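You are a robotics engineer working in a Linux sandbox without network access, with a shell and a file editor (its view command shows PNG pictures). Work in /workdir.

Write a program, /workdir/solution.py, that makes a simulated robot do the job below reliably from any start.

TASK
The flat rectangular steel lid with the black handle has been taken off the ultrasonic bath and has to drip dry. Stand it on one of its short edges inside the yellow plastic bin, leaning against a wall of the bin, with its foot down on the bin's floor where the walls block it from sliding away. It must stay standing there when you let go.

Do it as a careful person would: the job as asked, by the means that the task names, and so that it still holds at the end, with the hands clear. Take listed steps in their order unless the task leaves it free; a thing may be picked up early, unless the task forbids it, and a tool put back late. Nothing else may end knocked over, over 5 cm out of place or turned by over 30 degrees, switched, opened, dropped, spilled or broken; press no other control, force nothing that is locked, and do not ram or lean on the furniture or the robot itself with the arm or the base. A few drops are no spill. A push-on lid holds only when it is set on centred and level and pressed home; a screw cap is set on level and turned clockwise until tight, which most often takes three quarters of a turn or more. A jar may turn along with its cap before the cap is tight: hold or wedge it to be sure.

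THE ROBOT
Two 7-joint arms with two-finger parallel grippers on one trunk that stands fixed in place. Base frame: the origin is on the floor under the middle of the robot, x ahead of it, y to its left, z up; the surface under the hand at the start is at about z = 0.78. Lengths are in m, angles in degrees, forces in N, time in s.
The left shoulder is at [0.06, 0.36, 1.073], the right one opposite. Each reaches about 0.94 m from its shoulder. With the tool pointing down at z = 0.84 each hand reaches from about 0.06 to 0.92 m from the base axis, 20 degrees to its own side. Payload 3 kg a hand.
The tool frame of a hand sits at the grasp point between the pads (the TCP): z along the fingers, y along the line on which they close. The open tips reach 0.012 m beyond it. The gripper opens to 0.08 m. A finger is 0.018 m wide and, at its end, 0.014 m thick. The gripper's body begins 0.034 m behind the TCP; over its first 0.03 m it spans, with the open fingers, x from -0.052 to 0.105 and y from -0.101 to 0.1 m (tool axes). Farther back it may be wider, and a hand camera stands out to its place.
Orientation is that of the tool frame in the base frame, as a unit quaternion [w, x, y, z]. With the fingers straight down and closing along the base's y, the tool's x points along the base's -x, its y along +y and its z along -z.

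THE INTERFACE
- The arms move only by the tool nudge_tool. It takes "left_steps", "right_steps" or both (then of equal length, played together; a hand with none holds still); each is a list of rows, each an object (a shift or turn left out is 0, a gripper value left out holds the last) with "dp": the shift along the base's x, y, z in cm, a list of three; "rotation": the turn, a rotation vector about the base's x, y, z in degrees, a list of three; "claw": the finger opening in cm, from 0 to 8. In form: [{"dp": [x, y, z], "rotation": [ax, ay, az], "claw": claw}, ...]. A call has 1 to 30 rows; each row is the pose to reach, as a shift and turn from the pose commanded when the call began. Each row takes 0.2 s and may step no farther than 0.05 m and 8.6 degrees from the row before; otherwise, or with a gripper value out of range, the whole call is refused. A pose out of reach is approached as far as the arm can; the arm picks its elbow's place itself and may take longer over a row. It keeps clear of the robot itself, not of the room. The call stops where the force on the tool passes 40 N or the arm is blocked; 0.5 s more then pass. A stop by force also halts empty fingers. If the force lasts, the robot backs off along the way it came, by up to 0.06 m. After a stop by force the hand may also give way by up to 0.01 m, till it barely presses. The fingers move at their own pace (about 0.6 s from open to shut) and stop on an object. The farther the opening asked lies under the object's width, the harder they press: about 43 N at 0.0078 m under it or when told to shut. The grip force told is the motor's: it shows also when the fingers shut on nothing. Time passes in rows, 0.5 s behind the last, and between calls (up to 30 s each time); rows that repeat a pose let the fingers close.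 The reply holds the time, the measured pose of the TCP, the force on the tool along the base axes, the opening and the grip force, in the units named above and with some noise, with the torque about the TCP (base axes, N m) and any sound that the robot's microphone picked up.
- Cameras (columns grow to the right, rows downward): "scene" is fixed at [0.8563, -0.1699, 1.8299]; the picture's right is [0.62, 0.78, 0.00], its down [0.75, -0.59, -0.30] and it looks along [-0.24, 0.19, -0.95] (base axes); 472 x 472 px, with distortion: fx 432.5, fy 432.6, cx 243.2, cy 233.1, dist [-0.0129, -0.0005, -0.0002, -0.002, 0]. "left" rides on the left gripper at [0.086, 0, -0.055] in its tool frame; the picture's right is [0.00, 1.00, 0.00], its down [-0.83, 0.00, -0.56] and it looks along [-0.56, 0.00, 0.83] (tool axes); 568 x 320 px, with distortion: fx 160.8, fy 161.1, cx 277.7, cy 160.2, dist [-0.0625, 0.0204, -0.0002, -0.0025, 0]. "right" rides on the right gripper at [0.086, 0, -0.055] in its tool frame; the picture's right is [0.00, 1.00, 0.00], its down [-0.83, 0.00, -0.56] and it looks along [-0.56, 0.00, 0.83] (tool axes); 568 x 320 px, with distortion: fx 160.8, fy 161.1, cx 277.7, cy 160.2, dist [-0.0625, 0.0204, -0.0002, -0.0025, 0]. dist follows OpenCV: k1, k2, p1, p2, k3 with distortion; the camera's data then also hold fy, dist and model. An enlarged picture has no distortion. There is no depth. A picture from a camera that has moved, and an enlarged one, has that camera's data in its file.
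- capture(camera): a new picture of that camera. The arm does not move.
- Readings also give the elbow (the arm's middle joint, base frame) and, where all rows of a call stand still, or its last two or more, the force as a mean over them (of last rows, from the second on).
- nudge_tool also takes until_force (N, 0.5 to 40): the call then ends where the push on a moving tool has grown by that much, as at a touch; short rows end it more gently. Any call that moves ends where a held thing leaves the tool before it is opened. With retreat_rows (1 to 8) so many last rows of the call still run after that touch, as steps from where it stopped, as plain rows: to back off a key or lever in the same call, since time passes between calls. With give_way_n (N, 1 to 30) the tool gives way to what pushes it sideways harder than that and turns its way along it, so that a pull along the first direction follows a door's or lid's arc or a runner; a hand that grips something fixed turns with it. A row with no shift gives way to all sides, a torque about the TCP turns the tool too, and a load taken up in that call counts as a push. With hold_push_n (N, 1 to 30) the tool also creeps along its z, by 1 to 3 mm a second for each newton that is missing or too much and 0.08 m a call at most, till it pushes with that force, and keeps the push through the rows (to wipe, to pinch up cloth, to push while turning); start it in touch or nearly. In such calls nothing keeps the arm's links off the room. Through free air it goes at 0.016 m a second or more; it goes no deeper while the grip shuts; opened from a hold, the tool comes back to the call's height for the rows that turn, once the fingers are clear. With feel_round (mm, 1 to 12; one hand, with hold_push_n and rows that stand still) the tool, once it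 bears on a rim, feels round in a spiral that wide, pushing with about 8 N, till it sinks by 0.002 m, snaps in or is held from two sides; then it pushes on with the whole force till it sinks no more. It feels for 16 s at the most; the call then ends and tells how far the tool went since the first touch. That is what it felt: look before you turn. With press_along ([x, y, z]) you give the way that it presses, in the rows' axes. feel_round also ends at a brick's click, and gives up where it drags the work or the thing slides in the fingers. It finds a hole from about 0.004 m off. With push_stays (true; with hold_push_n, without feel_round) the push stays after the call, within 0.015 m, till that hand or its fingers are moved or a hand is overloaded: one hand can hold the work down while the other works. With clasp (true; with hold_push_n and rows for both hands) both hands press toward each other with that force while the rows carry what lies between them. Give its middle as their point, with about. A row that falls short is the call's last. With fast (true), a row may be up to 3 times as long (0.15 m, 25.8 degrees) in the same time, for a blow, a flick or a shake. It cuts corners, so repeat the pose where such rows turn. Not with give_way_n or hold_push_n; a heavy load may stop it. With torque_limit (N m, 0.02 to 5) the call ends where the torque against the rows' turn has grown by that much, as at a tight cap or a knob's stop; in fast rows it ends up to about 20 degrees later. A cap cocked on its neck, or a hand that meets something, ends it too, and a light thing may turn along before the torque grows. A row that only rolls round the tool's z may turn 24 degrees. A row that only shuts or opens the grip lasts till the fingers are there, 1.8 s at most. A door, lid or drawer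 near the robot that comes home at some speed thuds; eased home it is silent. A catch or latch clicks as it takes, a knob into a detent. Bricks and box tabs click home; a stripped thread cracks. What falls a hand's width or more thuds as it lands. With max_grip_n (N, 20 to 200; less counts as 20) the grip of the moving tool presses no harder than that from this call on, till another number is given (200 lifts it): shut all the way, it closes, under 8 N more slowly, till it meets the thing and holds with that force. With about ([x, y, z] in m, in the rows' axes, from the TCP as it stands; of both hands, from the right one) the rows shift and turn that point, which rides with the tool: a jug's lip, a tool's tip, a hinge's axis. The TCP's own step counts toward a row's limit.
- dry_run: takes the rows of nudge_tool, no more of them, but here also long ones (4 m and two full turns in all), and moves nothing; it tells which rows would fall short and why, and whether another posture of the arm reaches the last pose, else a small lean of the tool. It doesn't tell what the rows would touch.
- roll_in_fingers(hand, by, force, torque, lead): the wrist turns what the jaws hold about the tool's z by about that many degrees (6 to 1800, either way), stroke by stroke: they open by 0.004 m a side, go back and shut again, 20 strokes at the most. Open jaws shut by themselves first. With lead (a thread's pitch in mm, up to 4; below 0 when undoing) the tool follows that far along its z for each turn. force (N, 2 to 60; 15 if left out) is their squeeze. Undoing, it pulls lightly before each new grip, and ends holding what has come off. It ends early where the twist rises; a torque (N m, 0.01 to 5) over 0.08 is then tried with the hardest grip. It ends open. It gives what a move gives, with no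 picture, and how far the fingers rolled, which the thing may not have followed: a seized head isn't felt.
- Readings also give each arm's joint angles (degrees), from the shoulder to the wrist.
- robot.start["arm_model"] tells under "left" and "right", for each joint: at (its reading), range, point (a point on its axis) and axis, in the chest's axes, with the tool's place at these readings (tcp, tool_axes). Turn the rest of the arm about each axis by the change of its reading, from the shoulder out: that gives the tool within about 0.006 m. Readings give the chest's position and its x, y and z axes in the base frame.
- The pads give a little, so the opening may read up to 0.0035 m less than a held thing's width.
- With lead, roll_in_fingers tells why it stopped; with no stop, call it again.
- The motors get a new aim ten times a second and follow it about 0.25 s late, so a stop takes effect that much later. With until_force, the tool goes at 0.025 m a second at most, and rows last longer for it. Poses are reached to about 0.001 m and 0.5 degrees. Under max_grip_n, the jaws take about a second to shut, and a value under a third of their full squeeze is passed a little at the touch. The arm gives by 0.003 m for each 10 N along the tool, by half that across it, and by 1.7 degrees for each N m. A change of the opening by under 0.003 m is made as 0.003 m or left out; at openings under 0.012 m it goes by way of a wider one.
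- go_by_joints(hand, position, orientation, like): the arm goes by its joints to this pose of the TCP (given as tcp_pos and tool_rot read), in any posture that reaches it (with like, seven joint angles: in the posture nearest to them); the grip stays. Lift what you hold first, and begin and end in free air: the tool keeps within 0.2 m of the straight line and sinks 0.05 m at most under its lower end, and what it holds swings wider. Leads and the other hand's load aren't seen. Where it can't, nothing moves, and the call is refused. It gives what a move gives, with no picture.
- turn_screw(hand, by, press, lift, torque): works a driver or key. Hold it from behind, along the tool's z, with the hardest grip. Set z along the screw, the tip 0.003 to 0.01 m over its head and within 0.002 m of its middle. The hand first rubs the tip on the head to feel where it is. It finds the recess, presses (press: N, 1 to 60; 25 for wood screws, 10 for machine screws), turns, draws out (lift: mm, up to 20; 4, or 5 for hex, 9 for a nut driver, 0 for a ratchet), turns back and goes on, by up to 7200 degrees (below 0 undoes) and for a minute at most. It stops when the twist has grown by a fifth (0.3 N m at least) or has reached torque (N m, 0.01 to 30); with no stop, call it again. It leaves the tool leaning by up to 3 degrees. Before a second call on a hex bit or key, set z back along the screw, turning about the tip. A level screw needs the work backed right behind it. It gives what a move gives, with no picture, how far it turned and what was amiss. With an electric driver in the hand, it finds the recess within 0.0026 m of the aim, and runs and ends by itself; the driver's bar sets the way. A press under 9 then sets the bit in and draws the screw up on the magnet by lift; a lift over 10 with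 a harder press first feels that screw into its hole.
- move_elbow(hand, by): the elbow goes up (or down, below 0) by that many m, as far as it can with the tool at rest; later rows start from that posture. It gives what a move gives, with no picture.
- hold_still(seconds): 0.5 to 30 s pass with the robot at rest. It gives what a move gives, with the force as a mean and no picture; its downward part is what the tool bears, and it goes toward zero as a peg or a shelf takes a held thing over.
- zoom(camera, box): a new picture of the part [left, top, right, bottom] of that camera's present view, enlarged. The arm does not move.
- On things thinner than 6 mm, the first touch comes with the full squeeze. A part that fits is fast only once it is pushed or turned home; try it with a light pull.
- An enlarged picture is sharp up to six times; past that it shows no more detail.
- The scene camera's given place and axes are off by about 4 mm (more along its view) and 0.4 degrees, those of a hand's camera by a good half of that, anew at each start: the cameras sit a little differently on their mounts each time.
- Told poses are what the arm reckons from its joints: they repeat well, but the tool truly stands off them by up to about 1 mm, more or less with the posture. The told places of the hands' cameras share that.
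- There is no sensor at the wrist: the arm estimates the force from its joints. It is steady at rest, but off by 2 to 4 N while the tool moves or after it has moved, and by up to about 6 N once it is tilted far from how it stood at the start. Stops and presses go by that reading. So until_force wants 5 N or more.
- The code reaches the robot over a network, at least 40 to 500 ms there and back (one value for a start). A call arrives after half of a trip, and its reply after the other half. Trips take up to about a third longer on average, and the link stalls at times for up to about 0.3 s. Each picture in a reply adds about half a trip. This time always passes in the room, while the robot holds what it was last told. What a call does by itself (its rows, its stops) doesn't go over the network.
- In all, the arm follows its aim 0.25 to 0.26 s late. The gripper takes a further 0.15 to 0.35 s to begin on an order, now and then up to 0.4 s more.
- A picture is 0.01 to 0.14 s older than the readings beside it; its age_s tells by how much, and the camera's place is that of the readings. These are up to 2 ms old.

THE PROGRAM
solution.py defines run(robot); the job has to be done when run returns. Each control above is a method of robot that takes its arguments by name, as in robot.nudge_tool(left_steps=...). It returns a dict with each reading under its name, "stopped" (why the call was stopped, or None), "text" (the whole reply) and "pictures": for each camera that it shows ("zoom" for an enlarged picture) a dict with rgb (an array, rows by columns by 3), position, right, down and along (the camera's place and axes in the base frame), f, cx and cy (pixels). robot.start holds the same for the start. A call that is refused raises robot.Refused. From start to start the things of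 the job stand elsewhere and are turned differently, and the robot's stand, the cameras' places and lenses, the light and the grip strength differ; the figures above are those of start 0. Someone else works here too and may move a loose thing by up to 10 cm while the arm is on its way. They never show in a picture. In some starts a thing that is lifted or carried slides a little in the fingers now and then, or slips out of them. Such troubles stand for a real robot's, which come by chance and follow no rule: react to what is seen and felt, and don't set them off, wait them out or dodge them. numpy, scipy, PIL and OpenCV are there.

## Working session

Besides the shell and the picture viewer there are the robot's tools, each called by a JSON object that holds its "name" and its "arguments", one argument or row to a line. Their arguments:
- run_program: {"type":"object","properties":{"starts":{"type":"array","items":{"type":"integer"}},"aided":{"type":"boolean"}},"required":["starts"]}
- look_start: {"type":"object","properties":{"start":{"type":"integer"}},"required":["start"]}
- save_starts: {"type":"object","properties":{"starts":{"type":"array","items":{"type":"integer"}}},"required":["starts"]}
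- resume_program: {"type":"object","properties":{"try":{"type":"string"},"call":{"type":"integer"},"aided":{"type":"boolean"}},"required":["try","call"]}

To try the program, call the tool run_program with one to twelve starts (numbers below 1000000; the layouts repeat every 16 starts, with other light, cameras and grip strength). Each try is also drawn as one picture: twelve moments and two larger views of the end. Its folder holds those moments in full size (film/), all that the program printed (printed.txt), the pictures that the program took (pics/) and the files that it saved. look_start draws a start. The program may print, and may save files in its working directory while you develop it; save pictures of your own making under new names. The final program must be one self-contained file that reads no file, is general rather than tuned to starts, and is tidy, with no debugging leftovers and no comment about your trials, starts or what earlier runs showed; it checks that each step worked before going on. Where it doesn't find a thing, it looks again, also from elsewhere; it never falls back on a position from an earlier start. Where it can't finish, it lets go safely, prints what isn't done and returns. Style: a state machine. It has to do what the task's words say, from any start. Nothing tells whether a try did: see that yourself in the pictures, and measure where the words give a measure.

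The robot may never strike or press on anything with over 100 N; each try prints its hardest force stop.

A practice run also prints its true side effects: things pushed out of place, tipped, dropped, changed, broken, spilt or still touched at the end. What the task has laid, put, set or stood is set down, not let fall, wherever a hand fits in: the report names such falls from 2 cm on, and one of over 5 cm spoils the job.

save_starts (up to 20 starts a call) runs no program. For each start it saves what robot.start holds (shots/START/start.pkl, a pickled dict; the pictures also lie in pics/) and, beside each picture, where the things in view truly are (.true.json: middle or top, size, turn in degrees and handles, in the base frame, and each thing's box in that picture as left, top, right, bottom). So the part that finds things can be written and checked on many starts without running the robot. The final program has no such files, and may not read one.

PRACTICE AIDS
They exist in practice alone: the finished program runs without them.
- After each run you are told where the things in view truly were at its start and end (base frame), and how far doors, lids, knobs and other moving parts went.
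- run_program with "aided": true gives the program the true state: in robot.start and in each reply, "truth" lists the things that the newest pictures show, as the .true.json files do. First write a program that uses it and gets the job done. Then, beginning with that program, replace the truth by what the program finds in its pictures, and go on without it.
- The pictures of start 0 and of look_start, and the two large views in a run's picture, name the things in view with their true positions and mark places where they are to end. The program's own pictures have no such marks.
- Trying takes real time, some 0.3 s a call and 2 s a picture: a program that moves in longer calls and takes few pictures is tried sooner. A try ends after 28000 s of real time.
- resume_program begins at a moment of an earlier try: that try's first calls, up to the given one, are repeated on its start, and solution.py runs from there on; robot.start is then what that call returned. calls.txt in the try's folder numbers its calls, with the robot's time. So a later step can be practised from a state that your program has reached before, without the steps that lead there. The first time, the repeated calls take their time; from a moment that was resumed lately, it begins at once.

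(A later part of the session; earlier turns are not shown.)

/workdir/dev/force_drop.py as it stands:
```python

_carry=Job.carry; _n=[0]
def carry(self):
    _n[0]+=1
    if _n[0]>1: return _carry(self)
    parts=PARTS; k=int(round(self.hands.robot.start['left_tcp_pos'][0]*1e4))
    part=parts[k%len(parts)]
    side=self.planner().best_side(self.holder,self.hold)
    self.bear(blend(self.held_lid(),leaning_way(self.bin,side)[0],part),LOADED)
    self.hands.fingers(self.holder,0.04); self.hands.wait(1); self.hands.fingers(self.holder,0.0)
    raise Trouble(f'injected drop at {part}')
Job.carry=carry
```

```bash
cd /workdir; (cat src/*.py; echo; echo 'PARTS=[1.0]'; cat dev/force_drop.py dev/harness.py) > solution.py; python -c "import solution"
```

```text
(no output)
```

{"name": "run_program", "arguments": {
  "starts": [0,3,4,8],
  "aided": true
}}

```text
start 0: the program ran to its end; ended at 112 s after 90 calls; force stops 0; side effects: none; picture: runs/018_start0/film.png
truly, at the start (base frame, m): bath lid middle [0.763, 0.251, 0.796], turned -154.0 degrees; parts bin middle [0.744, -0.153, 0.842], turned 51.0 degrees; valve spring middle [0.722, -0.35, 0.805], turned -90.0 degrees; valve spring middle [0.722, -0.392, 0.805], turned -50.0 degrees; engine valve middle [0.78, -0.35, 0.835], turned -90.0 degrees; engine valve middle [0.78, -0.392, 0.835], turned -90.0 degrees; valve spring middle [0.722, -0.434, 0.805], turned -10.0 degrees; engine valve middle [0.78, -0.434, 0.835], turned -90.0 degrees; valve spring middle [0.722, -0.476, 0.805], turned 30.0 degrees; engine valve middle [0.78, -0.476, 0.835], turned -90.0 degrees; long steel tray middle [0.75, -0.45, 0.791], turned -90.0 degrees
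truly, at the end (base frame, m): bath lid middle [0.722, -0.167, 0.882], turned -129.0 degrees; parts bin middle [0.743, -0.155, 0.842], turned 51.0 degrees; valve spring middle [0.722, -0.35, 0.805], turned -90.0 degrees; valve spring middle [0.722, -0.392, 0.805], turned -50.0 degrees; valve spring middle [0.722, -0.434, 0.805], turned -10.0 degrees
truly, parts that move: measure button slides from 0 (shut) to 4 (open) mm: -0 at the start, -0 to -0 on the way, -0 at the end; tester probe slides from 0 (shut) to 110 (open) mm: 0 at the start, 0 to 0 on the way, 0 at the end; air valve lever turns from 0 (shut) to 90 (open) degrees: 0 at the start, 0 to 0 on the way, 0 at the end; rinse water lever turns from 0 (shut) to 80 (open) degrees: 0 at the start, 0 to 0 on the way, 0 at the end
Setback in lift: the left hand did not arrive: stopped in row 7 (left hand): the held thin | Setback in grasp: the lid is no longer where it lay | Setback in carry: injected drop at 1.0 | Done: the lid stands in the bin.

start 3: the program ran to its end; ended at 68 s after 49 calls; force stops 0; side effects: none; picture: runs/018_start3/film.png
truly, at the start (base frame, m): bath lid middle [0.741, 0.333, 0.796], turned -6.0 degrees; parts bin middle [0.82, -0.016, 0.842], turned 140.0 degrees; valve spring middle [0.722, -0.22, 0.805], turned -90.0 degrees; valve spring middle [0.722, -0.262, 0.805], turned -50.0 degrees; engine valve middle [0.78, -0.22, 0.835], turned -90.0 degrees; valve spring middle [0.722, -0.304, 0.805], turned -10.0 degrees; engine valve middle [0.78, -0.262, 0.835], turned -90.0 degrees; engine valve middle [0.78, -0.304, 0.835], turned -90.0 degrees; valve spring middle [0.722, -0.346, 0.805], turned 30.0 degrees
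truly, at the end (base frame, m): bath lid middle [0.796, -0.015, 0.882], turned 142.0 degrees; parts bin middle [0.822, -0.019, 0.842], turned 142.0 degrees; valve spring middle [0.722, -0.262, 0.805], turned -50.0 degrees; valve spring middle [0.722, -0.304, 0.805], turned -10.0 degrees; valve spring middle [0.722, -0.22, 0.805], turned -90.0 degrees; valve spring middle [0.722, -0.346, 0.805], turned 30.0 degrees
truly, parts that move: measure button slides from 0 (shut) to 4 (open) mm: -0 at the start, -0 to -0 on the way, -0 at the end; tester probe slides from 0 (shut) to 110 (open) mm: 0 at the start, 0 to 0 on the way, 0 at the end; air valve lever turns from 0 (shut) to 90 (open) degrees: 0 at the start, 0 to 0 on the way, 0 at the end; rinse water lever turns from 0 (shut) to 80 (open) degrees: 0 at the start, 0 to 0 on the way, 0 at the end
Setback in carry: injected drop at 1.0 | Done: the lid stands in the bin.

start 4: the program ran to its end; ended at 75 s after 55 calls; force stops 0; side effects: none; picture: runs/018_start4/film.png
truly, at the start (base frame, m): bath lid middle [0.742, 0.259, 0.796], turned -96.0 degrees; parts bin middle [0.808, -0.105, 0.842], turned -111.0 degrees
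truly, at the end (base frame, m): bath lid middle [0.781, -0.116, 0.882], turned 67.0 degrees; parts bin middle [0.808, -0.102, 0.842], turned -113.0 degrees; valve spring middle [0.722, -0.282, 0.805], turned -90.0 degrees; valve spring middle [0.722, -0.324, 0.805], turned -50.0 degrees; valve spring middle [0.722, -0.366, 0.805], turned -10.0 degrees; valve spring middle [0.722, -0.408, 0.805], turned 30.0 degrees
truly, parts that move: tester probe slides from 0 (shut) to 110 (open) mm: 0 at the start, 0 to 0 on the way, 0 at the end; air valve lever turns from 0 (shut) to 90 (open) degrees: 0 at the start, 0 to 0 on the way, 0 at the end; measure button slides from 0 (shut) to 4 (open) mm: -0 at the start, -0 to -0 on the way, -0 at the end; air pressure selector turns from -45 (shut) to 45 (open) degrees: 45 at the start, 45 to 45 on the way, 45 at the end
Setback in carry: injected drop at 1.0 | Done: the lid stands in the bin.

start 8: the program ran to its end; ended at 90 s after 75 calls; force stops 0; side effects: none; picture: runs/018_start8/film.png
truly, at the start (base frame, m): bath lid middle [0.723, 0.248, 0.796], turned -68.0 degrees; parts bin middle [0.825, -0.113, 0.842], turned -10.0 degrees; valve spring middle [0.722, -0.286, 0.805], turned -90.0 degrees; engine valve middle [0.78, -0.286, 0.835], turned -90.0 degrees; valve spring middle [0.722, -0.328, 0.805], turned -50.0 degrees; engine valve middle [0.78, -0.328, 0.835], turned -90.0 degrees; valve spring middle [0.722, -0.37, 0.805], turned -10.0 degrees; engine valve middle [0.78, -0.37, 0.835], turned -90.0 degrees; valve spring middle [0.722, -0.412, 0.805], turned 30.0 degrees; engine valve middle [0.78, -0.412, 0.835], turned -90.0 degrees; long steel tray middle [0.75, -0.386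, 0.791], turned -90.0 degrees
truly, at the end (base frame, m): bath lid middle [0.798, -0.123, 0.882], turned -11.0 degrees; parts bin middle [0.823, -0.114, 0.842], turned -11.0 degrees; valve spring middle [0.722, -0.286, 0.805], turned -90.0 degrees; valve spring middle [0.722, -0.328, 0.805], turned -50.0 degrees; valve spring middle [0.722, -0.37, 0.805], turned -10.0 degrees; valve spring middle [0.722, -0.412, 0.805], turned 30.0 degrees
truly, parts that move: measure button slides from 0 (shut) to 4 (open) mm: -0 at the start, -0 to -0 on the way, -0 at the end; tester probe slides from 0 (shut) to 110 (open) mm: 0 at the start, 0 to 0 on the way, 0 at the end; air valve lever turns from 0 (shut) to 90 (open) degrees: 0 at the start, 0 to 0 on the way, 0 at the end; air pressure selector turns from -45 (shut) to 45 (open) degrees: 45 at the start, 45 to 45 on the way, 45 at the end
Setback in grasp: the lid is no longer where it lay | Setback in carry: injected drop at 1.0 | Done: the lid stands in the bin.
```

```bash
cd /workdir; cat src/*.py > solution.py; python -c "import solution"; grep -n -i 'truth\|open(\|pickle\|harness\|inject' solution.py; wc -l solution.py; md5sum solution.py
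```

```text
1442 solution.py
c0ed16ac40348db82b0acd748696cfcf  solution.py
```

{"name": "run_program", "arguments": {
  "starts": [1000,1001,1002,1003,1004,1005,1006,1007,1008,1009,1010,1011]
}}

```text
start 1000: the program ran to its end; ended at 88 s after 77 calls; force stops 0; side effects: none; picture: runs/019_start1000/film.png
truly, at the start (base frame, m): bath lid middle [0.723, 0.248, 0.796], turned -68.0 degrees; parts bin middle [0.825, -0.113, 0.842], turned -10.0 degrees; valve spring middle [0.722, -0.286, 0.805], turned -90.0 degrees; engine valve middle [0.78, -0.286, 0.835], turned -90.0 degrees; valve spring middle [0.722, -0.328, 0.805], turned -50.0 degrees; engine valve middle [0.78, -0.328, 0.835], turned -90.0 degrees; valve spring middle [0.722, -0.37, 0.805], turned -10.0 degrees
truly, at the end (base frame, m): bath lid middle [0.806, -0.108, 0.882], turned -10.0 degrees; parts bin middle [0.828, -0.114, 0.842], turned -10.0 degrees; valve spring middle [0.722, -0.286, 0.805], turned -90.0 degrees; valve spring middle [0.722, -0.328, 0.805], turned -50.0 degrees; valve spring middle [0.722, -0.37, 0.805], turned -10.0 degrees; valve spring middle [0.722, -0.412, 0.805], turned 30.0 degrees
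truly, parts that move: measure button slides from 0 (shut) to 4 (open) mm: -0 at the start, -0 to -0 on the way, -0 at the end; tester probe slides from 0 (shut) to 110 (open) mm: 0 at the start, 0 to 0 on the way, 0 at the end; air valve lever turns from 0 (shut) to 90 (open) degrees: 0 at the start, 0 to 0 on the way, 0 at the end; air pressure selector turns from -45 (shut) to 45 (open) degrees: 45 at the start, 45 to 45 on the way, 45 at the end; blow-off stop button slides from 0 (shut) to 4 (open) mm: -0 at the start, -0 to -0 on the way, -0 at the end
Setback in grasp: the lid is no longer where it lay
Done: the lid stands in the bin.

start 1001: the program ran to its end; ended at 84 s after 62 calls; force stops 0; side effects: none; picture: runs/019_start1001/film.png
truly, at the start (base frame, m): bath lid middle [0.677, 0.088, 0.796], turned -4.0 degrees; parts bin middle [0.755, -0.162, 0.842], turned 170.0 degrees; valve spring middle [0.672, -0.349, 0.805], turned -90.0 degrees; engine valve middle [0.73, -0.349, 0.835], turned -90.0 degrees; valve spring middle [0.672, -0.391, 0.805], turned -50.0 degrees; engine valve middle [0.73, -0.391, 0.835], turned -90.0 degrees; valve spring middle [0.672, -0.433, 0.805], turned -10.0 degrees; engine valve middle [0.73, -0.433, 0.835], turned -90.0 degrees; tester probe middle [0.977, 0.33, 1.089], slid to 0.0 (shut 0.0, open 0.11)
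truly, at the end (base frame, m): bath lid middle [0.733, -0.157, 0.882], turned -10.0 degrees; parts bin middle [0.755, -0.162, 0.842], turned 170.0 degrees; valve spring middle [0.672, -0.349, 0.805], turned -90.0 degrees; valve spring middle [0.672, -0.391, 0.805], turned -50.0 degrees; valve spring middle [0.672, -0.433, 0.805], turned -10.0 degrees; engine valve middle [0.73, -0.349, 0.835], turned -90.0 degrees; engine valve middle [0.73, -0.391, 0.835], turned -90.0 degrees; valve spring middle [0.672, -0.475, 0.805], turned 30.0 degrees; engine valve middle [0.73, -0.433, 0.835], turned -90.0 degrees
truly, parts that move: tester probe slides from 0 (shut) to 110 (open) mm: 0 at the start, 0 to 0 on the way, 0 at the end; air pressure selector turns from -45 (shut) to 45 (open) degrees: 45 at the start, 45 to 45 on the way, 45 at the end; air valve lever turns from 0 (shut) to 90 (open) degrees: 0 at the start, 0 to 0 on the way, 0 at the end; measure button slides from 0 (shut) to 4 (open) mm: -0 at the start, -0 to -0 on the way, -0 at the end; blow-off hood turns from 0 (shut) to 105 (open) degrees: -0 at the start, -0 to -0 on the way, -0 at the end; blow-off stop button slides from 0 (shut) to 4 (open) mm: -0 at the start, -0 to -0 on the way, -0 at the end; blow-off start button slides from 0 (shut) to 4 (open) mm: -0 at the start, -0 to -0 on the way, -0 at the end
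Done: the lid stands in the bin.

start 1002: the program ran to its end; ended at 100 s after 86 calls; force stops 0; side effects: none; picture: runs/019_start1002/film.png
truly, at the start (base frame, m): bath lid middle [0.881, 0.151, 0.796], turned -53.0 degrees; parts bin middle [0.775, -0.167, 0.842], turned 175.0 degrees; valve spring middle [0.772, -0.391, 0.805], turned -90.0 degrees; valve spring middle [0.772, -0.433, 0.805], turned -50.0 degrees
truly, at the end (base frame, m): bath lid middle [0.753, -0.166, 0.882], turned -5.0 degrees; parts bin middle [0.776, -0.167, 0.842], turned 175.0 degrees
truly, parts that move: air valve lever turns from 0 (shut) to 90 (open) degrees: 0 at the start, 0 to 0 on the way, 0 at the end; air pressure selector turns from -45 (shut) to 45 (open) degrees: 45 at the start, 45 to 45 on the way, 45 at the end; tester probe slides from 0 (shut) to 110 (open) mm: 0 at the start, 0 to 0 on the way, 0 at the end; measure button slides from 0 (shut) to 4 (open) mm: -0 at the start, -0 to -0 on the way, -0 at the end
Setback in lift: the left hand did not arrive: stopped in row 6 (left hand): the held thing left the tool; the commanded pose is now the measured one
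Done: the lid stands in the bin.

start 1003: the program ran to its end; ended at 178 s after 129 calls; force stops 0; side effects: none; picture: runs/019_start1003/film.png
truly, at the start (base frame, m): bath lid middle [0.803, 0.274, 0.796], turned -60.0 degrees; parts bin middle [0.924, -0.033, 0.842], turned -131.0 degrees; valve spring middle [0.772, -0.279, 0.805], turned -90.0 degrees
truly, at the end (base frame, m): bath lid middle [0.91, -0.051, 0.882], turned -132.0 degrees; parts bin middle [0.924, -0.033, 0.842], turned -132.0 degrees
truly, parts that move: tester probe slides from 0 (shut) to 110 (open) mm: 0 at the start, 0 to 0 on the way, 0 at the end; air valve lever turns from 0 (shut) to 90 (open) degrees: 0 at the start, 0 to 0 on the way, 0 at the end; measure button slides from 0 (shut) to 4 (open) mm: -0 at the start, -0 to -0 on the way, -0 at the end; rinse water lever turns from 0 (shut) to 80 (open) degrees: 0 at the start, 0 to 0 on the way, 0 at the end; air pressure selector turns from -45 (shut) to 45 (open) degrees: 45 at the start, 45 to 45 on the way, 45 at the end; blow-off hood turns from 0 (shut) to 105 (open) degrees: -0 at the start, -0 to -0 on the way, -0 at the end; blow-off stop button slides from 0 (shut) to 4 (open) mm: -0 at the start, -0 to -0 on the way, -0 at the end
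Setback in grasp: the lid is no longer where it lay
Setback in lift: the left hand did not arrive: stopped in row 9 (left hand): the held thing left the tool; the commanded pose is now the measured one
Setback in lift: the left hand did not arrive: stopped in row 5 (left hand): the held thing left the tool; the commanded pose is now the measured one
Done: the lid stands in the bin.

start 1004: the program ran to its end; ended at 82 s after 62 calls; force stops 0; side effects: none; picture: runs/019_start1004/film.png
truly, at the start (base frame, m): bath lid middle [0.739, 0.288, 0.796], turned 3.0 degrees; parts bin middle [0.759, 0.036, 0.842], turned 128.0 degrees; valve spring middle [0.722, -0.306, 0.805], turned -90.0 degrees; engine valve middle [0.78, -0.306, 0.835], turned -90.0 degrees; valve spring middle [0.722, -0.348, 0.805], turned -50.0 degrees; engine valve middle [0.78, -0.348, 0.835], turned -90.0 degrees; valve spring middle [0.722, -0.39, 0.805], turned -10.0 degrees
truly, at the end (base frame, m): bath lid middle [0.743, 0.052, 0.882], turned -52.0 degrees; parts bin middle [0.759, 0.036, 0.842], turned 128.0 degrees; valve spring middle [0.722, -0.306, 0.805], turned -90.0 degrees; valve spring middle [0.722, -0.348, 0.805], turned -50.0 degrees; valve spring middle [0.722, -0.39, 0.805], turned -10.0 degrees; valve spring middle [0.722, -0.432, 0.805], turned 30.0 degrees
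truly, parts that move: tester probe slides from 0 (shut) to 110 (open) mm: 0 at the start, 0 to 0 on the way, 0 at the end; rinse water lever turns from 0 (shut) to 80 (open) degrees: 0 at the start, 0 to 0 on the way, 0 at the end; air valve lever turns from 0 (shut) to 90 (open) degrees: 0 at the start, 0 to 0 on the way, 0 at the end; measure button slides from 0 (shut) to 4 (open) mm: -0 at the start, -0 to -0 on the way, -0 at the end
Done: the lid stands in the bin.

start 1005: the program ran to its end; ended at 80 s after 61 calls; force stops 0; side effects: none; picture: runs/019_start1005/film.png
truly, at the start (base frame, m): bath lid middle [0.791, 0.061, 0.796], turned -4.0 degrees; parts bin middle [0.833, -0.168, 0.842], turned 76.0 degrees
truly, at the end (base frame, m): bath lid middle [0.818, -0.188, 0.882], turned 76.0 degrees; parts bin middle [0.833, -0.168, 0.842], turned 76.0 degrees; valve spring middle [0.744, -0.38, 0.805], turned -90.0 degrees
truly, parts that move: air pressure selector turns from -45 (shut) to 45 (open) degrees: 45 at the start, 45 to 45 on the way, 45 at the end; air valve lever turns from 0 (shut) to 90 (open) degrees: 0 at the start, 0 to 0 on the way, 0 at the end; tester probe slides from 0 (shut) to 110 (open) mm: 0 at the start, 0 to 0 on the way, 0 at the end; measure button slides from 0 (shut) to 4 (open) mm: -0 at the start, -0 to -0 on the way, -0 at the end; blow-off stop button slides from 0 (shut) to 4 (open) mm: -0 at the start, -0 to -0 on the way, -0 at the end; blow-off start button slides from 0 (shut) to 4 (open) mm: -0 at the start, -0 to -0 on the way, -0 at the end
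Done: the lid stands in the bin.

start 1006: the program ran to its end; ended at 86 s after 77 calls; force stops 0; side effects: none; picture: runs/019_start1006/film.png
truly, at the start (base frame, m): bath lid middle [0.724, 0.26, 0.796], turned -125.0 degrees; parts bin middle [0.812, -0.071, 0.842], turned 143.0 degrees; valve spring middle [0.722, -0.309, 0.805], turned -90.0 degrees; engine valve middle [0.78, -0.309, 0.835], turned -90.0 degrees; valve spring middle [0.722, -0.351, 0.805], turned -50.0 degrees; engine valve middle [0.78, -0.351, 0.835], turned -90.0 degrees
truly, at the end (base frame, m): bath lid middle [0.794, -0.058, 0.882], turned 143.0 degrees; parts bin middle [0.812, -0.071, 0.842], turned 143.0 degrees; valve spring middle [0.722, -0.309, 0.805], turned -90.0 degrees; valve spring middle [0.722, -0.351, 0.805], turned -50.0 degrees; valve spring middle [0.722, -0.393, 0.805], turned -10.0 degrees; valve spring middle [0.722, -0.435, 0.805], turned 30.0 degrees
truly, parts that move: measure button slides from 0 (shut) to 4 (open) mm: -0 at the start, -0 to -0 on the way, -0 at the end; tester probe slides from 0 (shut) to 110 (open) mm: 0 at the start, 0 to 0 on the way, 0 at the end; air valve lever turns from 0 (shut) to 90 (open) degrees: 0 at the start, 0 to 0 on the way, 0 at the end; air pressure selector turns from -45 (shut) to 45 (open) degrees: 45 at the start, 45 to 45 on the way, 45 at the end
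Setback in grasp: the lid is no longer where it lay
Done: the lid stands in the bin.

start 1007: the program ran to its end; ended at 104 s after 77 calls; force stops 0; side effects: none; picture: runs/019_start1007/film.png
truly, at the start (base frame, m): bath lid middle [0.801, 0.275, 0.796], turned 31.0 degrees; parts bin middle [0.881, -0.017, 0.842], turned -81.0 degrees; valve spring middle [0.772, -0.229, 0.805], turned -90.0 degrees; valve spring middle [0.772, -0.271, 0.805], turned -50.0 degrees; valve spring middle [0.772, -0.313, 0.805], turned -10.0 degrees; engine valve middle [0.83, -0.229, 0.835], turned -90.0 degrees; engine valve middle [0.83, -0.271, 0.835], turned -90.0 degrees; valve spring middle [0.772, -0.355, 0.805], turned 30.0 degrees; engine valve middle [0.83, -0.313, 0.835], turned -90.0 degrees; long steel tray middle [0.8, -0.329, 0.791], turned -90.0 degrees; engine valve middle [0.83, -0.355, 0.835], turned -90.0 degrees
truly, at the end (base frame, m): bath lid middle [0.882, -0.04, 0.882], turned 98.0 degrees; parts bin middle [0.881, -0.017, 0.842], turned -82.0 degrees
truly, parts that move: tester probe slides from 0 (shut) to 110 (open) mm: 0 at the start, 0 to 0 on the way, 0 at the end; air valve lever turns from 0 (shut) to 90 (open) degrees: 0 at the start, 0 to 0 on the way, 0 at the end; measure button slides from 0 (shut) to 4 (open) mm: -0 at the start, -0 to -0 on the way, -0 at the end; blow-off hood turns from 0 (shut) to 105 (open) degrees: -0 at the start, -0 to -0 on the way, -0 at the end; air pressure selector turns from -45 (shut) to 45 (open) degrees: 45 at the start, 45 to 45 on the way, 45 at the end; blow-off stop button slides from 0 (shut) to 4 (open) mm: -0 at the start, -0 to -0 on the way, -0 at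 the end; blow-off start button slides from 0 (shut) to 4 (open) mm: -0 at the start, -0 to -0 on the way, -0 at the end
Setback in grasp: the lid is no longer where it lay
Done: the lid stands in the bin.

start 1008: the program ran to its end; ended at 91 s after 77 calls; force stops 0; side effects: none; picture: runs/019_start1008/film.png
truly, at the start (base frame, m): bath lid middle [0.763, 0.251, 0.796], turned -154.0 degrees; parts bin middle [0.744, -0.153, 0.842], turned 51.0 degrees
truly, at the end (base frame, m): bath lid middle [0.729, -0.171, 0.882], turned -129.0 degrees; parts bin middle [0.744, -0.153, 0.842], turned 51.0 degrees; valve spring middle [0.722, -0.35, 0.805], turned -90.0 degrees; valve spring middle [0.722, -0.392, 0.805], turned -50.0 degrees; valve spring middle [0.722, -0.434, 0.805], turned -10.0 degrees
truly, parts that move: measure button slides from 0 (shut) to 4 (open) mm: -0 at the start, -0 to -0 on the way, -0 at the end; tester probe slides from 0 (shut) to 110 (open) mm: 0 at the start, 0 to 0 on the way, 0 at the end; air valve lever turns from 0 (shut) to 90 (open) degrees: 0 at the start, 0 to 0 on the way, 0 at the end; rinse water lever turns from 0 (shut) to 80 (open) degrees: 0 at the start, 0 to 0 on the way, 0 at the end; air pressure selector turns from -45 (shut) to 45 (open) degrees: 45 at the start, 45 to 45 on the way, 45 at the end; blow-off stop button slides from 0 (shut) to 4 (open) mm: -0 at the start, -0 to -0 on the way, -0 at the end
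Setback in grasp: the lid is no longer where it lay
Done: the lid stands in the bin.

start 1009: the program ran to its end; ended at 99 s after 86 calls; force stops 0; side effects: none; picture: runs/019_start1009/film.png
truly, at the start (base frame, m): bath lid middle [0.829, 0.206, 0.796], turned 113.0 degrees; parts bin middle [0.854, -0.134, 0.842], turned 45.0 degrees; lab beaker middle [0.78, 0.52, 0.827], turned -90.0 degrees
truly, at the end (base frame, m): bath lid middle [0.833, -0.145, 0.882], turned 45.0 degrees; parts bin middle [0.854, -0.134, 0.842], turned 45.0 degrees; valve spring middle [0.722, -0.416, 0.805], turned -90.0 degrees
truly, parts that move: measure button slides from 0 (shut) to 4 (open) mm: -0 at the start, -0 to -0 on the way, -0 at the end; air valve lever turns from 0 (shut) to 90 (open) degrees: 0 at the start, 0 to 0 on the way, 0 at the end; tester probe slides from 0 (shut) to 110 (open) mm: 0 at the start, 0 to 0 on the way, 0 at the end; air pressure selector turns from -45 (shut) to 45 (open) degrees: 45 at the start, 45 to 45 on the way, 45 at the end; blow-off hood turns from 0 (shut) to 105 (open) degrees: -0 at the start, -0 to -0 on the way, -0 at the end; blow-off stop button slides from 0 (shut) to 4 (open) mm: -0 at the start, -0 to -0 on the way, -0 at the end
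Setback in lift: the left hand did not arrive: stopped in row 5 (left hand): the held thing left the tool; the commanded pose is now the measured one
Done: the lid stands in the bin.

start 1010: the program ran to its end; ended at 88 s after 62 calls; force stops 0; side effects: none; picture: runs/019_start1010/film.png
truly, at the start (base frame, m): bath lid middle [0.895, 0.192, 0.796], turned -6.0 degrees; parts bin middle [0.854, -0.095, 0.842], turned 76.0 degrees; tester probe middle [1.027, 0.38, 1.089], slid to 0.0 (shut 0.0, open 0.11)
truly, at the end (base frame, m): bath lid middle [0.85, -0.117, 0.882], turned 76.0 degrees; parts bin middle [0.854, -0.095, 0.842], turned 76.0 degrees; valve spring middle [0.67, -0.33, 0.805], turned -90.0 degrees; valve spring middle [0.67, -0.372, 0.805], turned -50.0 degrees; valve spring middle [0.67, -0.414, 0.805], turned -10.0 degrees; engine valve middle [0.728, -0.33, 0.835], turned -90.0 degrees; engine valve middle [0.728, -0.372, 0.835], turned -90.0 degrees; valve spring middle [0.67, -0.456, 0.805], turned 30.0 degrees; engine valve middle [0.728, -0.414, 0.835], turned -90.0 degrees
truly, parts that move: tester probe slides from 0 (shut) to 110 (open) mm: 0 at the start, 0 to 0 on the way, 0 at the end; air valve lever turns from 0 (shut) to 90 (open) degrees: 0 at the start, 0 to 0 on the way, 0 at the end; air pressure selector turns from -45 (shut) to 45 (open) degrees: 45 at the start, 45 to 45 on the way, 45 at the end; measure button slides from 0 (shut) to 4 (open) mm: -0 at the start, -0 to -0 on the way, -0 at the end; blow-off hood turns from 0 (shut) to 105 (open) degrees: -0 at the start, -0 to -0 on the way, -0 at the end; blow-off stop button slides from 0 (shut) to 4 (open) mm: -0 at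 the start, -0 to -0 on the way, -0 at the end; blow-off start button slides from 0 (shut) to 4 (open) mm: -0 at the start, -0 to -0 on the way, -0 at the end
Done: the lid stands in the bin.

start 1011: the program ran to its end; ended at 86 s after 77 calls; force stops 0; side effects: none; picture: runs/019_start1011/film.png
truly, at the start (base frame, m): bath lid middle [0.741, 0.333, 0.796], turned -6.0 degrees; parts bin middle [0.82, -0.016, 0.842], turned 140.0 degrees; lab beaker middle [0.78, 0.57, 0.827], turned -90.0 degrees
truly, at the end (base frame, m): bath lid middle [0.801, -0.004, 0.882], turned -40.0 degrees; parts bin middle [0.82, -0.016, 0.842], turned 140.0 degrees; valve spring middle [0.722, -0.262, 0.805], turned -50.0 degrees; valve spring middle [0.722, -0.304, 0.805], turned -10.0 degrees; valve spring middle [0.722, -0.22, 0.805], turned -90.0 degrees; valve spring middle [0.722, -0.346, 0.805], turned 30.0 degrees
truly, parts that move: measure button slides from 0 (shut) to 4 (open) mm: -0 at the start, -0 to -0 on the way, -0 at the end; tester probe slides from 0 (shut) to 110 (open) mm: 0 at the start, 0 to 0 on the way, 0 at the end; air valve lever turns from 0 (shut) to 90 (open) degrees: 0 at the start, 0 to 0 on the way, 0 at the end; rinse water lever turns from 0 (shut) to 80 (open) degrees: 0 at the start, 0 to 0 on the way, 0 at the end; air pressure selector turns from -45 (shut) to 45 (open) degrees: 45 at the start, 45 to 45 on the way, 45 at the end
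Setback in grasp: the lid is no longer where it lay
Done: the lid stands in the bin.
```

View /workdir/runs/019_start1003/film.png

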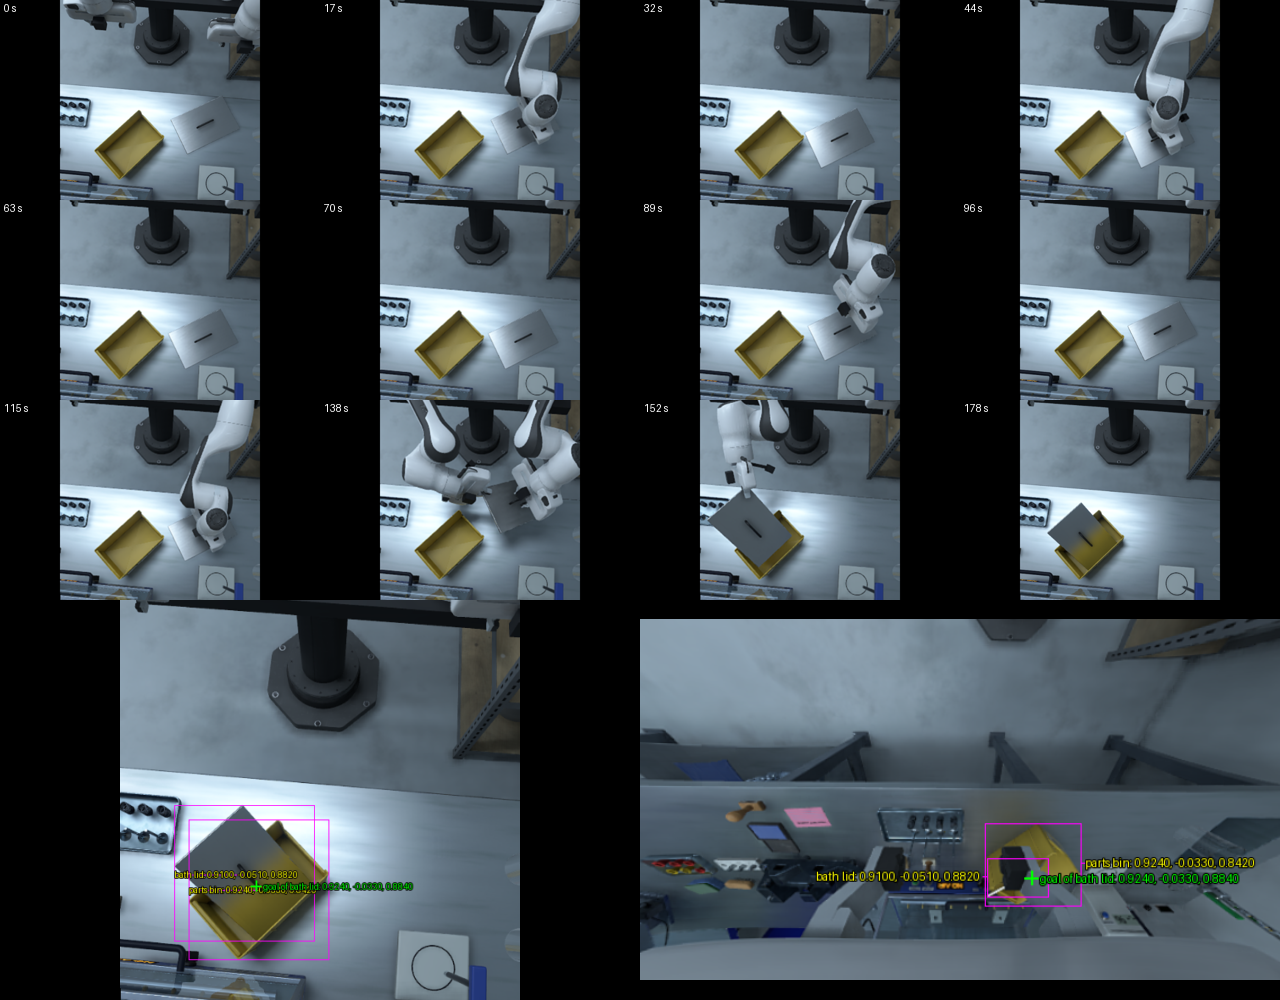

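{"name": "run_program", "arguments": {
  "starts": [1012,1013,1014,1015,1016,1017,1018,1019,1020,1021,1022,1023]
}}

```text
start 1012: the program ran to its end; ended at 103 s after 85 calls; force stops 0; side effects: none; picture: runs/020_start1012/film.png
truly, at the start (base frame, m): bath lid middle [0.742, 0.259, 0.796], turned -96.0 degrees; parts bin middle [0.808, -0.105, 0.842], turned -111.0 degrees; valve spring middle [0.722, -0.282, 0.805], turned -90.0 degrees; valve spring middle [0.722, -0.324, 0.805], turned -50.0 degrees; engine valve middle [0.78, -0.282, 0.835], turned -90.0 degrees; valve spring middle [0.722, -0.366, 0.805], turned -10.0 degrees; engine valve middle [0.78, -0.324, 0.835], turned -90.0 degrees; valve spring middle [0.722, -0.408, 0.805], turned 30.0 degrees; engine valve middle [0.78, -0.366, 0.835], turned -90.0 degrees
truly, at the end (base frame, m): bath lid middle [0.798, -0.126, 0.882], turned 69.0 degrees; parts bin middle [0.808, -0.105, 0.842], turned -111.0 degrees; valve spring middle [0.722, -0.282, 0.805], turned -90.0 degrees; valve spring middle [0.722, -0.324, 0.805], turned -50.0 degrees; valve spring middle [0.722, -0.366, 0.805], turned -10.0 degrees; valve spring middle [0.722, -0.408, 0.805], turned 30.0 degrees
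truly, parts that move: measure button slides from 0 (shut) to 4 (open) mm: -0 at the start, -0 to -0 on the way, -0 at the end; tester probe slides from 0 (shut) to 110 (open) mm: 0 at the start, 0 to 0 on the way, 0 at the end; air valve lever turns from 0 (shut) to 90 (open) degrees: 0 at the start, 0 to 0 on the way, 0 at the end; air pressure selector turns from -45 (shut) to 45 (open) degrees: 45 at the start, 45 to 45 on the way, 45 at the end; blow-off hood turns from 0 (shut) to 105 (open) degrees: -0 at the start, -0 to -0 on the way, -0 at the end; blow-off stop button slides from 0 (shut) to 4 (open) mm: -0 at the start, -0 to -0 on the way, -0 at the end; blow-off start button slides from 0 (shut) to 4 (open) mm: -0 at the start, -0 to -0 on the way, -0 at the end
Setback in lift: the left hand did not arrive: stopped in row 30 (left hand): the held thing left the tool; the commanded pose is now the measured one
Done: the lid stands in the bin.

start 1013: the program ran to its end; ended at 88 s after 62 calls; force stops 0; side effects: none; picture: runs/020_start1013/film.png
truly, at the start (base frame, m): bath lid middle [0.766, 0.263, 0.796], turned -26.0 degrees; parts bin middle [0.865, -0.022, 0.842], turned 106.0 degrees; lab beaker middle [0.78, 0.47, 0.827], turned -90.0 degrees; valve spring middle [0.722, -0.279, 0.805], turned -90.0 degrees; valve spring middle [0.722, -0.321, 0.805], turned -50.0 degrees; engine valve middle [0.78, -0.279, 0.835], turned -90.0 degrees
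truly, at the end (base frame, m): bath lid middle [0.859, 0.0, 0.882], turned -74.0 degrees; parts bin middle [0.865, -0.022, 0.842], turned 106.0 degrees; valve spring middle [0.722, -0.279, 0.805], turned -90.0 degrees; valve spring middle [0.722, -0.321, 0.805], turned -50.0 degrees; valve spring middle [0.722, -0.363, 0.805], turned -10.0 degrees; valve spring middle [0.722, -0.405, 0.805], turned 30.0 degrees
truly, parts that move: measure button slides from 0 (shut) to 4 (open) mm: -0 at the start, -0 to -0 on the way, -0 at the end; tester probe slides from 0 (shut) to 110 (open) mm: 0 at the start, 0 to 0 on the way, 0 at the end; rinse water lever turns from 0 (shut) to 80 (open) degrees: 0 at the start, 0 to 0 on the way, 0 at the end; air valve lever turns from 0 (shut) to 90 (open) degrees: 0 at the start, 0 to 0 on the way, 0 at the end; air pressure selector turns from -45 (shut) to 45 (open) degrees: 45 at the start, 45 to 45 on the way, 45 at the end
Done: the lid stands in the bin.

start 1014: the program ran to its end; ended at 77 s after 62 calls; force stops 0; side effects: none; picture: runs/020_start1014/film.png
truly, at the start (base frame, m): bath lid middle [0.707, 0.297, 0.796], turned -3.0 degrees; parts bin middle [0.732, 0.05, 0.842], turned 107.0 degrees; valve spring middle [0.672, -0.227, 0.805], turned -90.0 degrees; engine valve middle [0.73, -0.227, 0.835], turned -90.0 degrees; valve spring middle [0.672, -0.269, 0.805], turned -50.0 degrees; engine valve middle [0.73, -0.269, 0.835], turned -90.0 degrees
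truly, at the end (base frame, m): bath lid middle [0.737, 0.028, 0.882], turned -73.0 degrees; parts bin middle [0.732, 0.05, 0.842], turned 107.0 degrees; valve spring middle [0.672, -0.269, 0.805], turned -50.0 degrees; valve spring middle [0.672, -0.311, 0.805], turned -10.0 degrees; valve spring middle [0.672, -0.227, 0.805], turned -90.0 degrees; valve spring middle [0.672, -0.353, 0.805], turned 30.0 degrees; engine valve middle [0.73, -0.269, 0.835], turned -90.0 degrees; engine valve middle [0.73, -0.311, 0.835], turned -90.0 degrees; engine valve middle [0.73, -0.227, 0.835], turned -90.0 degrees; engine valve middle [0.73, -0.353, 0.835], turned -90.0 degrees; long steel tray middle [0.7, -0.327, 0.791], turned -90.0 degrees
truly, parts that move: measure button slides from 0 (shut) to 4 (open) mm: -0 at the start, -0 to -0 on the way, -0 at the end; tester probe slides from 0 (shut) to 110 (open) mm: 0 at the start, 0 to 0 on the way, 0 at the end; air valve lever turns from 0 (shut) to 90 (open) degrees: 0 at the start, 0 to 0 on the way, 0 at the end; rinse water lever turns from 0 (shut) to 80 (open) degrees: 0 at the start, 0 to 0 on the way, 0 at the end; blow-off hood turns from 0 (shut) to 105 (open) degrees: -0 at the start, -0 to -0 on the way, -0 at the end; air pressure selector turns from -45 (shut) to 45 (open) degrees: 45 at the start, 45 to 45 on the way, 45 at the end
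Done: the lid stands in the bin.

start 1015: the program ran to its end; ended at 74 s after 62 calls; force stops 0; side effects: none; picture: runs/020_start1015/film.png
truly, at the start (base frame, m): bath lid middle [0.874, 0.094, 0.796], turned 10.0 degrees; parts bin middle [0.802, -0.139, 0.842], turned 92.0 degrees; valve spring middle [0.684, -0.38, 0.805], turned -90.0 degrees; engine valve middle [0.742, -0.38, 0.835], turned -90.0 degrees; valve spring middle [0.684, -0.422, 0.805], turned -50.0 degrees; engine valve middle [0.742, -0.422, 0.835], turned -90.0 degrees; valve spring middle [0.684, -0.464, 0.805], turned -10.0 degrees; engine valve middle [0.742, -0.464, 0.835], turned -90.0 degrees; valve spring middle [0.684, -0.506, 0.805], turned 30.0 degrees; engine valve middle [0.742, -0.506, 0.835], turned -90.0 degrees; long steel tray middle [0.712, -0.48, 0.791], turned -90.0 degrees
truly, at the end (base frame, m): bath lid middle [0.798, -0.116, 0.882], turned -88.0 degrees; parts bin middle [0.802, -0.139, 0.842], turned 92.0 degrees; valve spring middle [0.684, -0.38, 0.805], turned -90.0 degrees; valve spring middle [0.684, -0.422, 0.805], turned -50.0 degrees; engine valve middle [0.742, -0.38, 0.835], turned -90.0 degrees; valve spring middle [0.684, -0.464, 0.805], turned -10.0 degrees
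truly, parts that move: measure button slides from 0 (shut) to 4 (open) mm: -0 at the start, -0 to -0 on the way, -0 at the end; air valve lever turns from 0 (shut) to 90 (open) degrees: 0 at the start, 0 to 0 on the way, 0 at the end; air pressure selector turns from -45 (shut) to 45 (open) degrees: 45 at the start, 45 to 45 on the way, 45 at the end; tester probe slides from 0 (shut) to 110 (open) mm: 0 at the start, 0 to 0 on the way, 0 at the end; blow-off hood turns from 0 (shut) to 105 (open) degrees: -0 at the start, -0 to -0 on the way, -0 at the end
Done: the lid stands in the bin.

start 1016: the program ran to its end; ended at 83 s after 62 calls; force stops 0; side effects: none; picture: runs/020_start1016/film.png
truly, at the start (base frame, m): bath lid middle [0.723, 0.248, 0.796], turned -68.0 degrees; parts bin middle [0.825, -0.113, 0.842], turned -10.0 degrees; valve spring middle [0.722, -0.286, 0.805], turned -90.0 degrees; valve spring middle [0.722, -0.328, 0.805], turned -50.0 degrees; engine valve middle [0.78, -0.286, 0.835], turned -90.0 degrees; valve spring middle [0.722, -0.37, 0.805], turned -10.0 degrees; engine valve middle [0.78, -0.328, 0.835], turned -90.0 degrees; engine valve middle [0.78, -0.37, 0.835], turned -90.0 degrees; valve spring middle [0.722, -0.412, 0.805], turned 30.0 degrees; engine valve middle [0.78, -0.412, 0.835], turned -90.0 degrees; long steel tray middle [0.75, -0.386, 0.791], turned -90.0 degrees; lab beaker middle [0.78, 0.47, 0.827], turned -90.0 degrees
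truly, at the end (base frame, m): bath lid middle [0.803, -0.108, 0.882], turned 170.0 degrees; parts bin middle [0.825, -0.113, 0.842], turned -10.0 degrees; valve spring middle [0.722, -0.286, 0.805], turned -90.0 degrees; valve spring middle [0.722, -0.328, 0.805], turned -50.0 degrees; valve spring middle [0.722, -0.37, 0.805], turned -10.0 degrees; valve spring middle [0.722, -0.412, 0.805], turned 30.0 degrees
truly, parts that move: measure button slides from 0 (shut) to 4 (open) mm: -0 at the start, -0 to -0 on the way, -0 at the end; tester probe slides from 0 (shut) to 110 (open) mm: 0 at the start, 0 to 0 on the way, 0 at the end; air valve lever turns from 0 (shut) to 90 (open) degrees: 0 at the start, 0 to 0 on the way, 0 at the end; air pressure selector turns from -45 (shut) to 45 (open) degrees: 45 at the start, 45 to 45 on the way, 45 at the end
Done: the lid stands in the bin.

start 1017: the program ran to its end; ended at 147 s after 101 calls; force stops 0; side effects: none; picture: runs/020_start1017/film.png
truly, at the start (base frame, m): bath lid middle [0.677, 0.088, 0.796], turned -4.0 degrees; parts bin middle [0.755, -0.162, 0.842], turned 171.0 degrees; tester probe middle [0.977, 0.33, 1.089], slid to 0.0 (shut 0.0, open 0.11); valve spring middle [0.672, -0.349, 0.805], turned -90.0 degrees; valve spring middle [0.672, -0.391, 0.805], turned -50.0 degrees; engine valve middle [0.73, -0.349, 0.835], turned -90.0 degrees; valve spring middle [0.672, -0.433, 0.805], turned -10.0 degrees; engine valve middle [0.73, -0.391, 0.835], turned -90.0 degrees; valve spring middle [0.672, -0.475, 0.805], turned 30.0 degrees; engine valve middle [0.73, -0.433, 0.835], turned -90.0 degrees; long steel tray middle [0.7, -0.449, 0.791], turned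 -90.0 degrees; engine valve middle [0.73, -0.475, 0.835], turned -90.0 degrees
truly, at the end (base frame, m): bath lid middle [0.733, -0.157, 0.882], turned -10.0 degrees; parts bin middle [0.755, -0.162, 0.842], turned 170.0 degrees; valve spring middle [0.672, -0.349, 0.805], turned -90.0 degrees; valve spring middle [0.672, -0.391, 0.805], turned -50.0 degrees; valve spring middle [0.672, -0.433, 0.805], turned -10.0 degrees; engine valve middle [0.73, -0.349, 0.835], turned -90.0 degrees; engine valve middle [0.73, -0.391, 0.835], turned -90.0 degrees; valve spring middle [0.672, -0.475, 0.805], turned 30.0 degrees; engine valve middle [0.73, -0.433, 0.835], turned -90.0 degrees
truly, parts that move: tester probe slides from 0 (shut) to 110 (open) mm: 0 at the start, 0 to 0 on the way, 0 at the end; air pressure selector turns from -45 (shut) to 45 (open) degrees: 45 at the start, 45 to 45 on the way, 45 at the end; air valve lever turns from 0 (shut) to 90 (open) degrees: 0 at the start, 0 to 0 on the way, 0 at the end; measure button slides from 0 (shut) to 4 (open) mm: -0 at the start, -0 to -0 on the way, -0 at the end; blow-off hood turns from 0 (shut) to 105 (open) degrees: -0 at the start, -0 to -0 on the way, -0 at the end; blow-off stop button slides from 0 (shut) to 4 (open) mm: -0 at the start, -0 to -0 on the way, -0 at the end; blow-off start button slides from 0 (shut) to 4 (open) mm: -0 at the start, -0 to -0 on the way, -0 at the end
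Setback in grasp: the lid is no longer where it lay
Setback in lift: the left hand did not arrive: stopped in row 6 (left hand): the held thing left the tool; the commanded pose is now the measured one
Done: the lid stands in the bin.

start 1018: the program ran to its end; ended at 134 s after 77 calls; force stops 0; side effects: none; picture: runs/020_start1018/film.png
truly, at the start (base frame, m): bath lid middle [0.881, 0.151, 0.796], turned -53.0 degrees; parts bin middle [0.775, -0.167, 0.842], turned 175.0 degrees; valve spring middle [0.772, -0.391, 0.805], turned -90.0 degrees; valve spring middle [0.772, -0.433, 0.805], turned -50.0 degrees
truly, at the end (base frame, m): bath lid middle [0.754, -0.165, 0.882], turned -5.0 degrees; parts bin middle [0.776, -0.167, 0.842], turned 175.0 degrees
truly, parts that move: air valve lever turns from 0 (shut) to 90 (open) degrees: 0 at the start, 0 to 0 on the way, 0 at the end; tester probe slides from 0 (shut) to 110 (open) mm: 0 at the start, 0 to 0 on the way, 0 at the end; air pressure selector turns from -45 (shut) to 45 (open) degrees: 45 at the start, 45 to 45 on the way, 45 at the end; measure button slides from 0 (shut) to 4 (open) mm: -0 at the start, -0 to -0 on the way, -0 at the end
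Setback in grasp: the lid is no longer where it lay
Done: the lid stands in the bin.

start 1019: the program ran to its end; ended at 88 s after 62 calls; force stops 0; side effects: none; picture: runs/020_start1019/film.png
truly, at the start (base frame, m): bath lid middle [0.803, 0.274, 0.796], turned -60.0 degrees; parts bin middle [0.924, -0.033, 0.842], turned -131.0 degrees; valve spring middle [0.772, -0.279, 0.805], turned -90.0 degrees; valve spring middle [0.772, -0.321, 0.805], turned -50.0 degrees
truly, at the end (base frame, m): bath lid middle [0.909, -0.05, 0.882], turned -131.0 degrees; parts bin middle [0.924, -0.033, 0.842], turned -131.0 degrees
truly, parts that move: measure button slides from 0 (shut) to 4 (open) mm: -0 at the start, -0 to -0 on the way, -0 at the end; tester probe slides from 0 (shut) to 110 (open) mm: 0 at the start, 0 to 0 on the way, 0 at the end; air valve lever turns from 0 (shut) to 90 (open) degrees: 0 at the start, 0 to 0 on the way, 0 at the end; blow-off hood turns from 0 (shut) to 105 (open) degrees: -0 at the start, -0 to -0 on the way, -0 at the end; blow-off stop button slides from 0 (shut) to 4 (open) mm: -0 at the start, -0 to -0 on the way, -0 at the end; air pressure selector turns from -45 (shut) to 45 (open) degrees: 45 at the start, 45 to 45 on the way, 45 at the end; blow-off start button slides from 0 (shut) to 4 (open) mm: -0 at the start, -0 to -0 on the way, -0 at the end
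Done: the lid stands in the bin.

start 1020: the program ran to its end; ended at 82 s after 62 calls; force stops 0; side effects: none; picture: runs/020_start1020/film.png
truly, at the start (base frame, m): bath lid middle [0.739, 0.288, 0.796], turned 3.0 degrees; parts bin middle [0.759, 0.036, 0.842], turned 128.0 degrees; valve spring middle [0.722, -0.306, 0.805], turned -90.0 degrees; engine valve middle [0.78, -0.306, 0.835], turned -90.0 degrees
truly, at the end (base frame, m): bath lid middle [0.743, 0.052, 0.882], turned -52.0 degrees; parts bin middle [0.759, 0.036, 0.842], turned 128.0 degrees; valve spring middle [0.722, -0.306, 0.805], turned -90.0 degrees; valve spring middle [0.722, -0.348, 0.805], turned -50.0 degrees; valve spring middle [0.722, -0.39, 0.805], turned -10.0 degrees; valve spring middle [0.722, -0.432, 0.805], turned 30.0 degrees
truly, parts that move: tester probe slides from 0 (shut) to 110 (open) mm: 0 at the start, 0 to 0 on the way, 0 at the end; rinse water lever turns from 0 (shut) to 80 (open) degrees: 0 at the start, 0 to 0 on the way, 0 at the end; air valve lever turns from 0 (shut) to 90 (open) degrees: 0 at the start, 0 to 0 on the way, 0 at the end; measure button slides from 0 (shut) to 4 (open) mm: -0 at the start, -0 to -0 on the way, -0 at the end
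Done: the lid stands in the bin.

start 1021: the program ran to its end; ended at 103 s after 77 calls; force stops 0; side effects: none; picture: runs/020_start1021/film.png
truly, at the start (base frame, m): bath lid middle [0.791, 0.061, 0.796], turned -4.0 degrees; parts bin middle [0.833, -0.168, 0.842], turned 76.0 degrees
truly, at the end (base frame, m): bath lid middle [0.824, -0.188, 0.882], turned 76.0 degrees; parts bin middle [0.833, -0.167, 0.842], turned 76.0 degrees; valve spring middle [0.744, -0.38, 0.805], turned -90.0 degrees
truly, parts that move: air pressure selector turns from -45 (shut) to 45 (open) degrees: 45 at the start, 45 to 45 on the way, 45 at the end; air valve lever turns from 0 (shut) to 90 (open) degrees: 0 at the start, 0 to 0 on the way, 0 at the end; tester probe slides from 0 (shut) to 110 (open) mm: 0 at the start, 0 to 0 on the way, 0 at the end; measure button slides from 0 (shut) to 4 (open) mm: -0 at the start, -0 to -0 on the way, -0 at the end; blow-off stop button slides from 0 (shut) to 4 (open) mm: -0 at the start, -0 to -0 on the way, -0 at the end; blow-off start button slides from 0 (shut) to 4 (open) mm: -0 at the start, -0 to -0 on the way, -0 at the end
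Setback in grasp: the lid is no longer where it lay
Done: the lid stands in the bin.

start 1022: the program ran to its end; ended at 78 s after 62 calls; force stops 0; side effects: none; picture: runs/020_start1022/film.png
truly, at the start (base frame, m): bath lid middle [0.724, 0.26, 0.796], turned -125.0 degrees; parts bin middle [0.812, -0.071, 0.842], turned 143.0 degrees; valve spring middle [0.722, -0.309, 0.805], turned -90.0 degrees; valve spring middle [0.722, -0.351, 0.805], turned -50.0 degrees
truly, at the end (base frame, m): bath lid middle [0.797, -0.06, 0.882], turned 143.0 degrees; parts bin middle [0.815, -0.073, 0.842], turned 143.0 degrees; valve spring middle [0.722, -0.309, 0.805], turned -90.0 degrees; valve spring middle [0.722, -0.351, 0.805], turned -50.0 degrees; valve spring middle [0.722, -0.393, 0.805], turned -10.0 degrees; valve spring middle [0.722, -0.435, 0.805], turned 30.0 degrees
truly, parts that move: tester probe slides from 0 (shut) to 110 (open) mm: 0 at the start, 0 to 0 on the way, 0 at the end; air valve lever turns from 0 (shut) to 90 (open) degrees: 0 at the start, 0 to 0 on the way, 0 at the end; air pressure selector turns from -45 (shut) to 45 (open) degrees: 45 at the start, 45 to 45 on the way, 45 at the end
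Done: the lid stands in the bin.

start 1023: the program ran to its end; ended at 105 s after 85 calls; force stops 0; side effects: none; picture: runs/020_start1023/film.png
truly, at the start (base frame, m): bath lid middle [0.801, 0.275, 0.796], turned 31.0 degrees; parts bin middle [0.881, -0.017, 0.842], turned -81.0 degrees; valve spring middle [0.772, -0.229, 0.805], turned -90.0 degrees; valve spring middle [0.772, -0.271, 0.805], turned -50.0 degrees
truly, at the end (base frame, m): bath lid middle [0.881, -0.04, 0.882], turned 99.0 degrees; parts bin middle [0.881, -0.017, 0.842], turned -81.0 degrees
truly, parts that move: tester probe slides from 0 (shut) to 110 (open) mm: 0 at the start, 0 to 0 on the way, 0 at the end; air valve lever turns from 0 (shut) to 90 (open) degrees: 0 at the start, 0 to 0 on the way, 0 at the end; measure button slides from 0 (shut) to 4 (open) mm: -0 at the start, -0 to -0 on the way, -0 at the end; blow-off hood turns from 0 (shut) to 105 (open) degrees: -0 at the start, -0 to -0 on the way, -0 at the end; air pressure selector turns from -45 (shut) to 45 (open) degrees: 45 at the start, 45 to 45 on the way, 45 at the end; blow-off stop button slides from 0 (shut) to 4 (open) mm: -0 at the start, -0 to -0 on the way, -0 at the end; blow-off start button slides from 0 (shut) to 4 (open) mm: -0 at the start, -0 to -0 on the way, -0 at the end
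Setback in lift: the left hand did not arrive: stopped in row 7 (left hand): the held thing left the tool; the commanded pose is now the measured one
Done: the lid stands in the bin.
```

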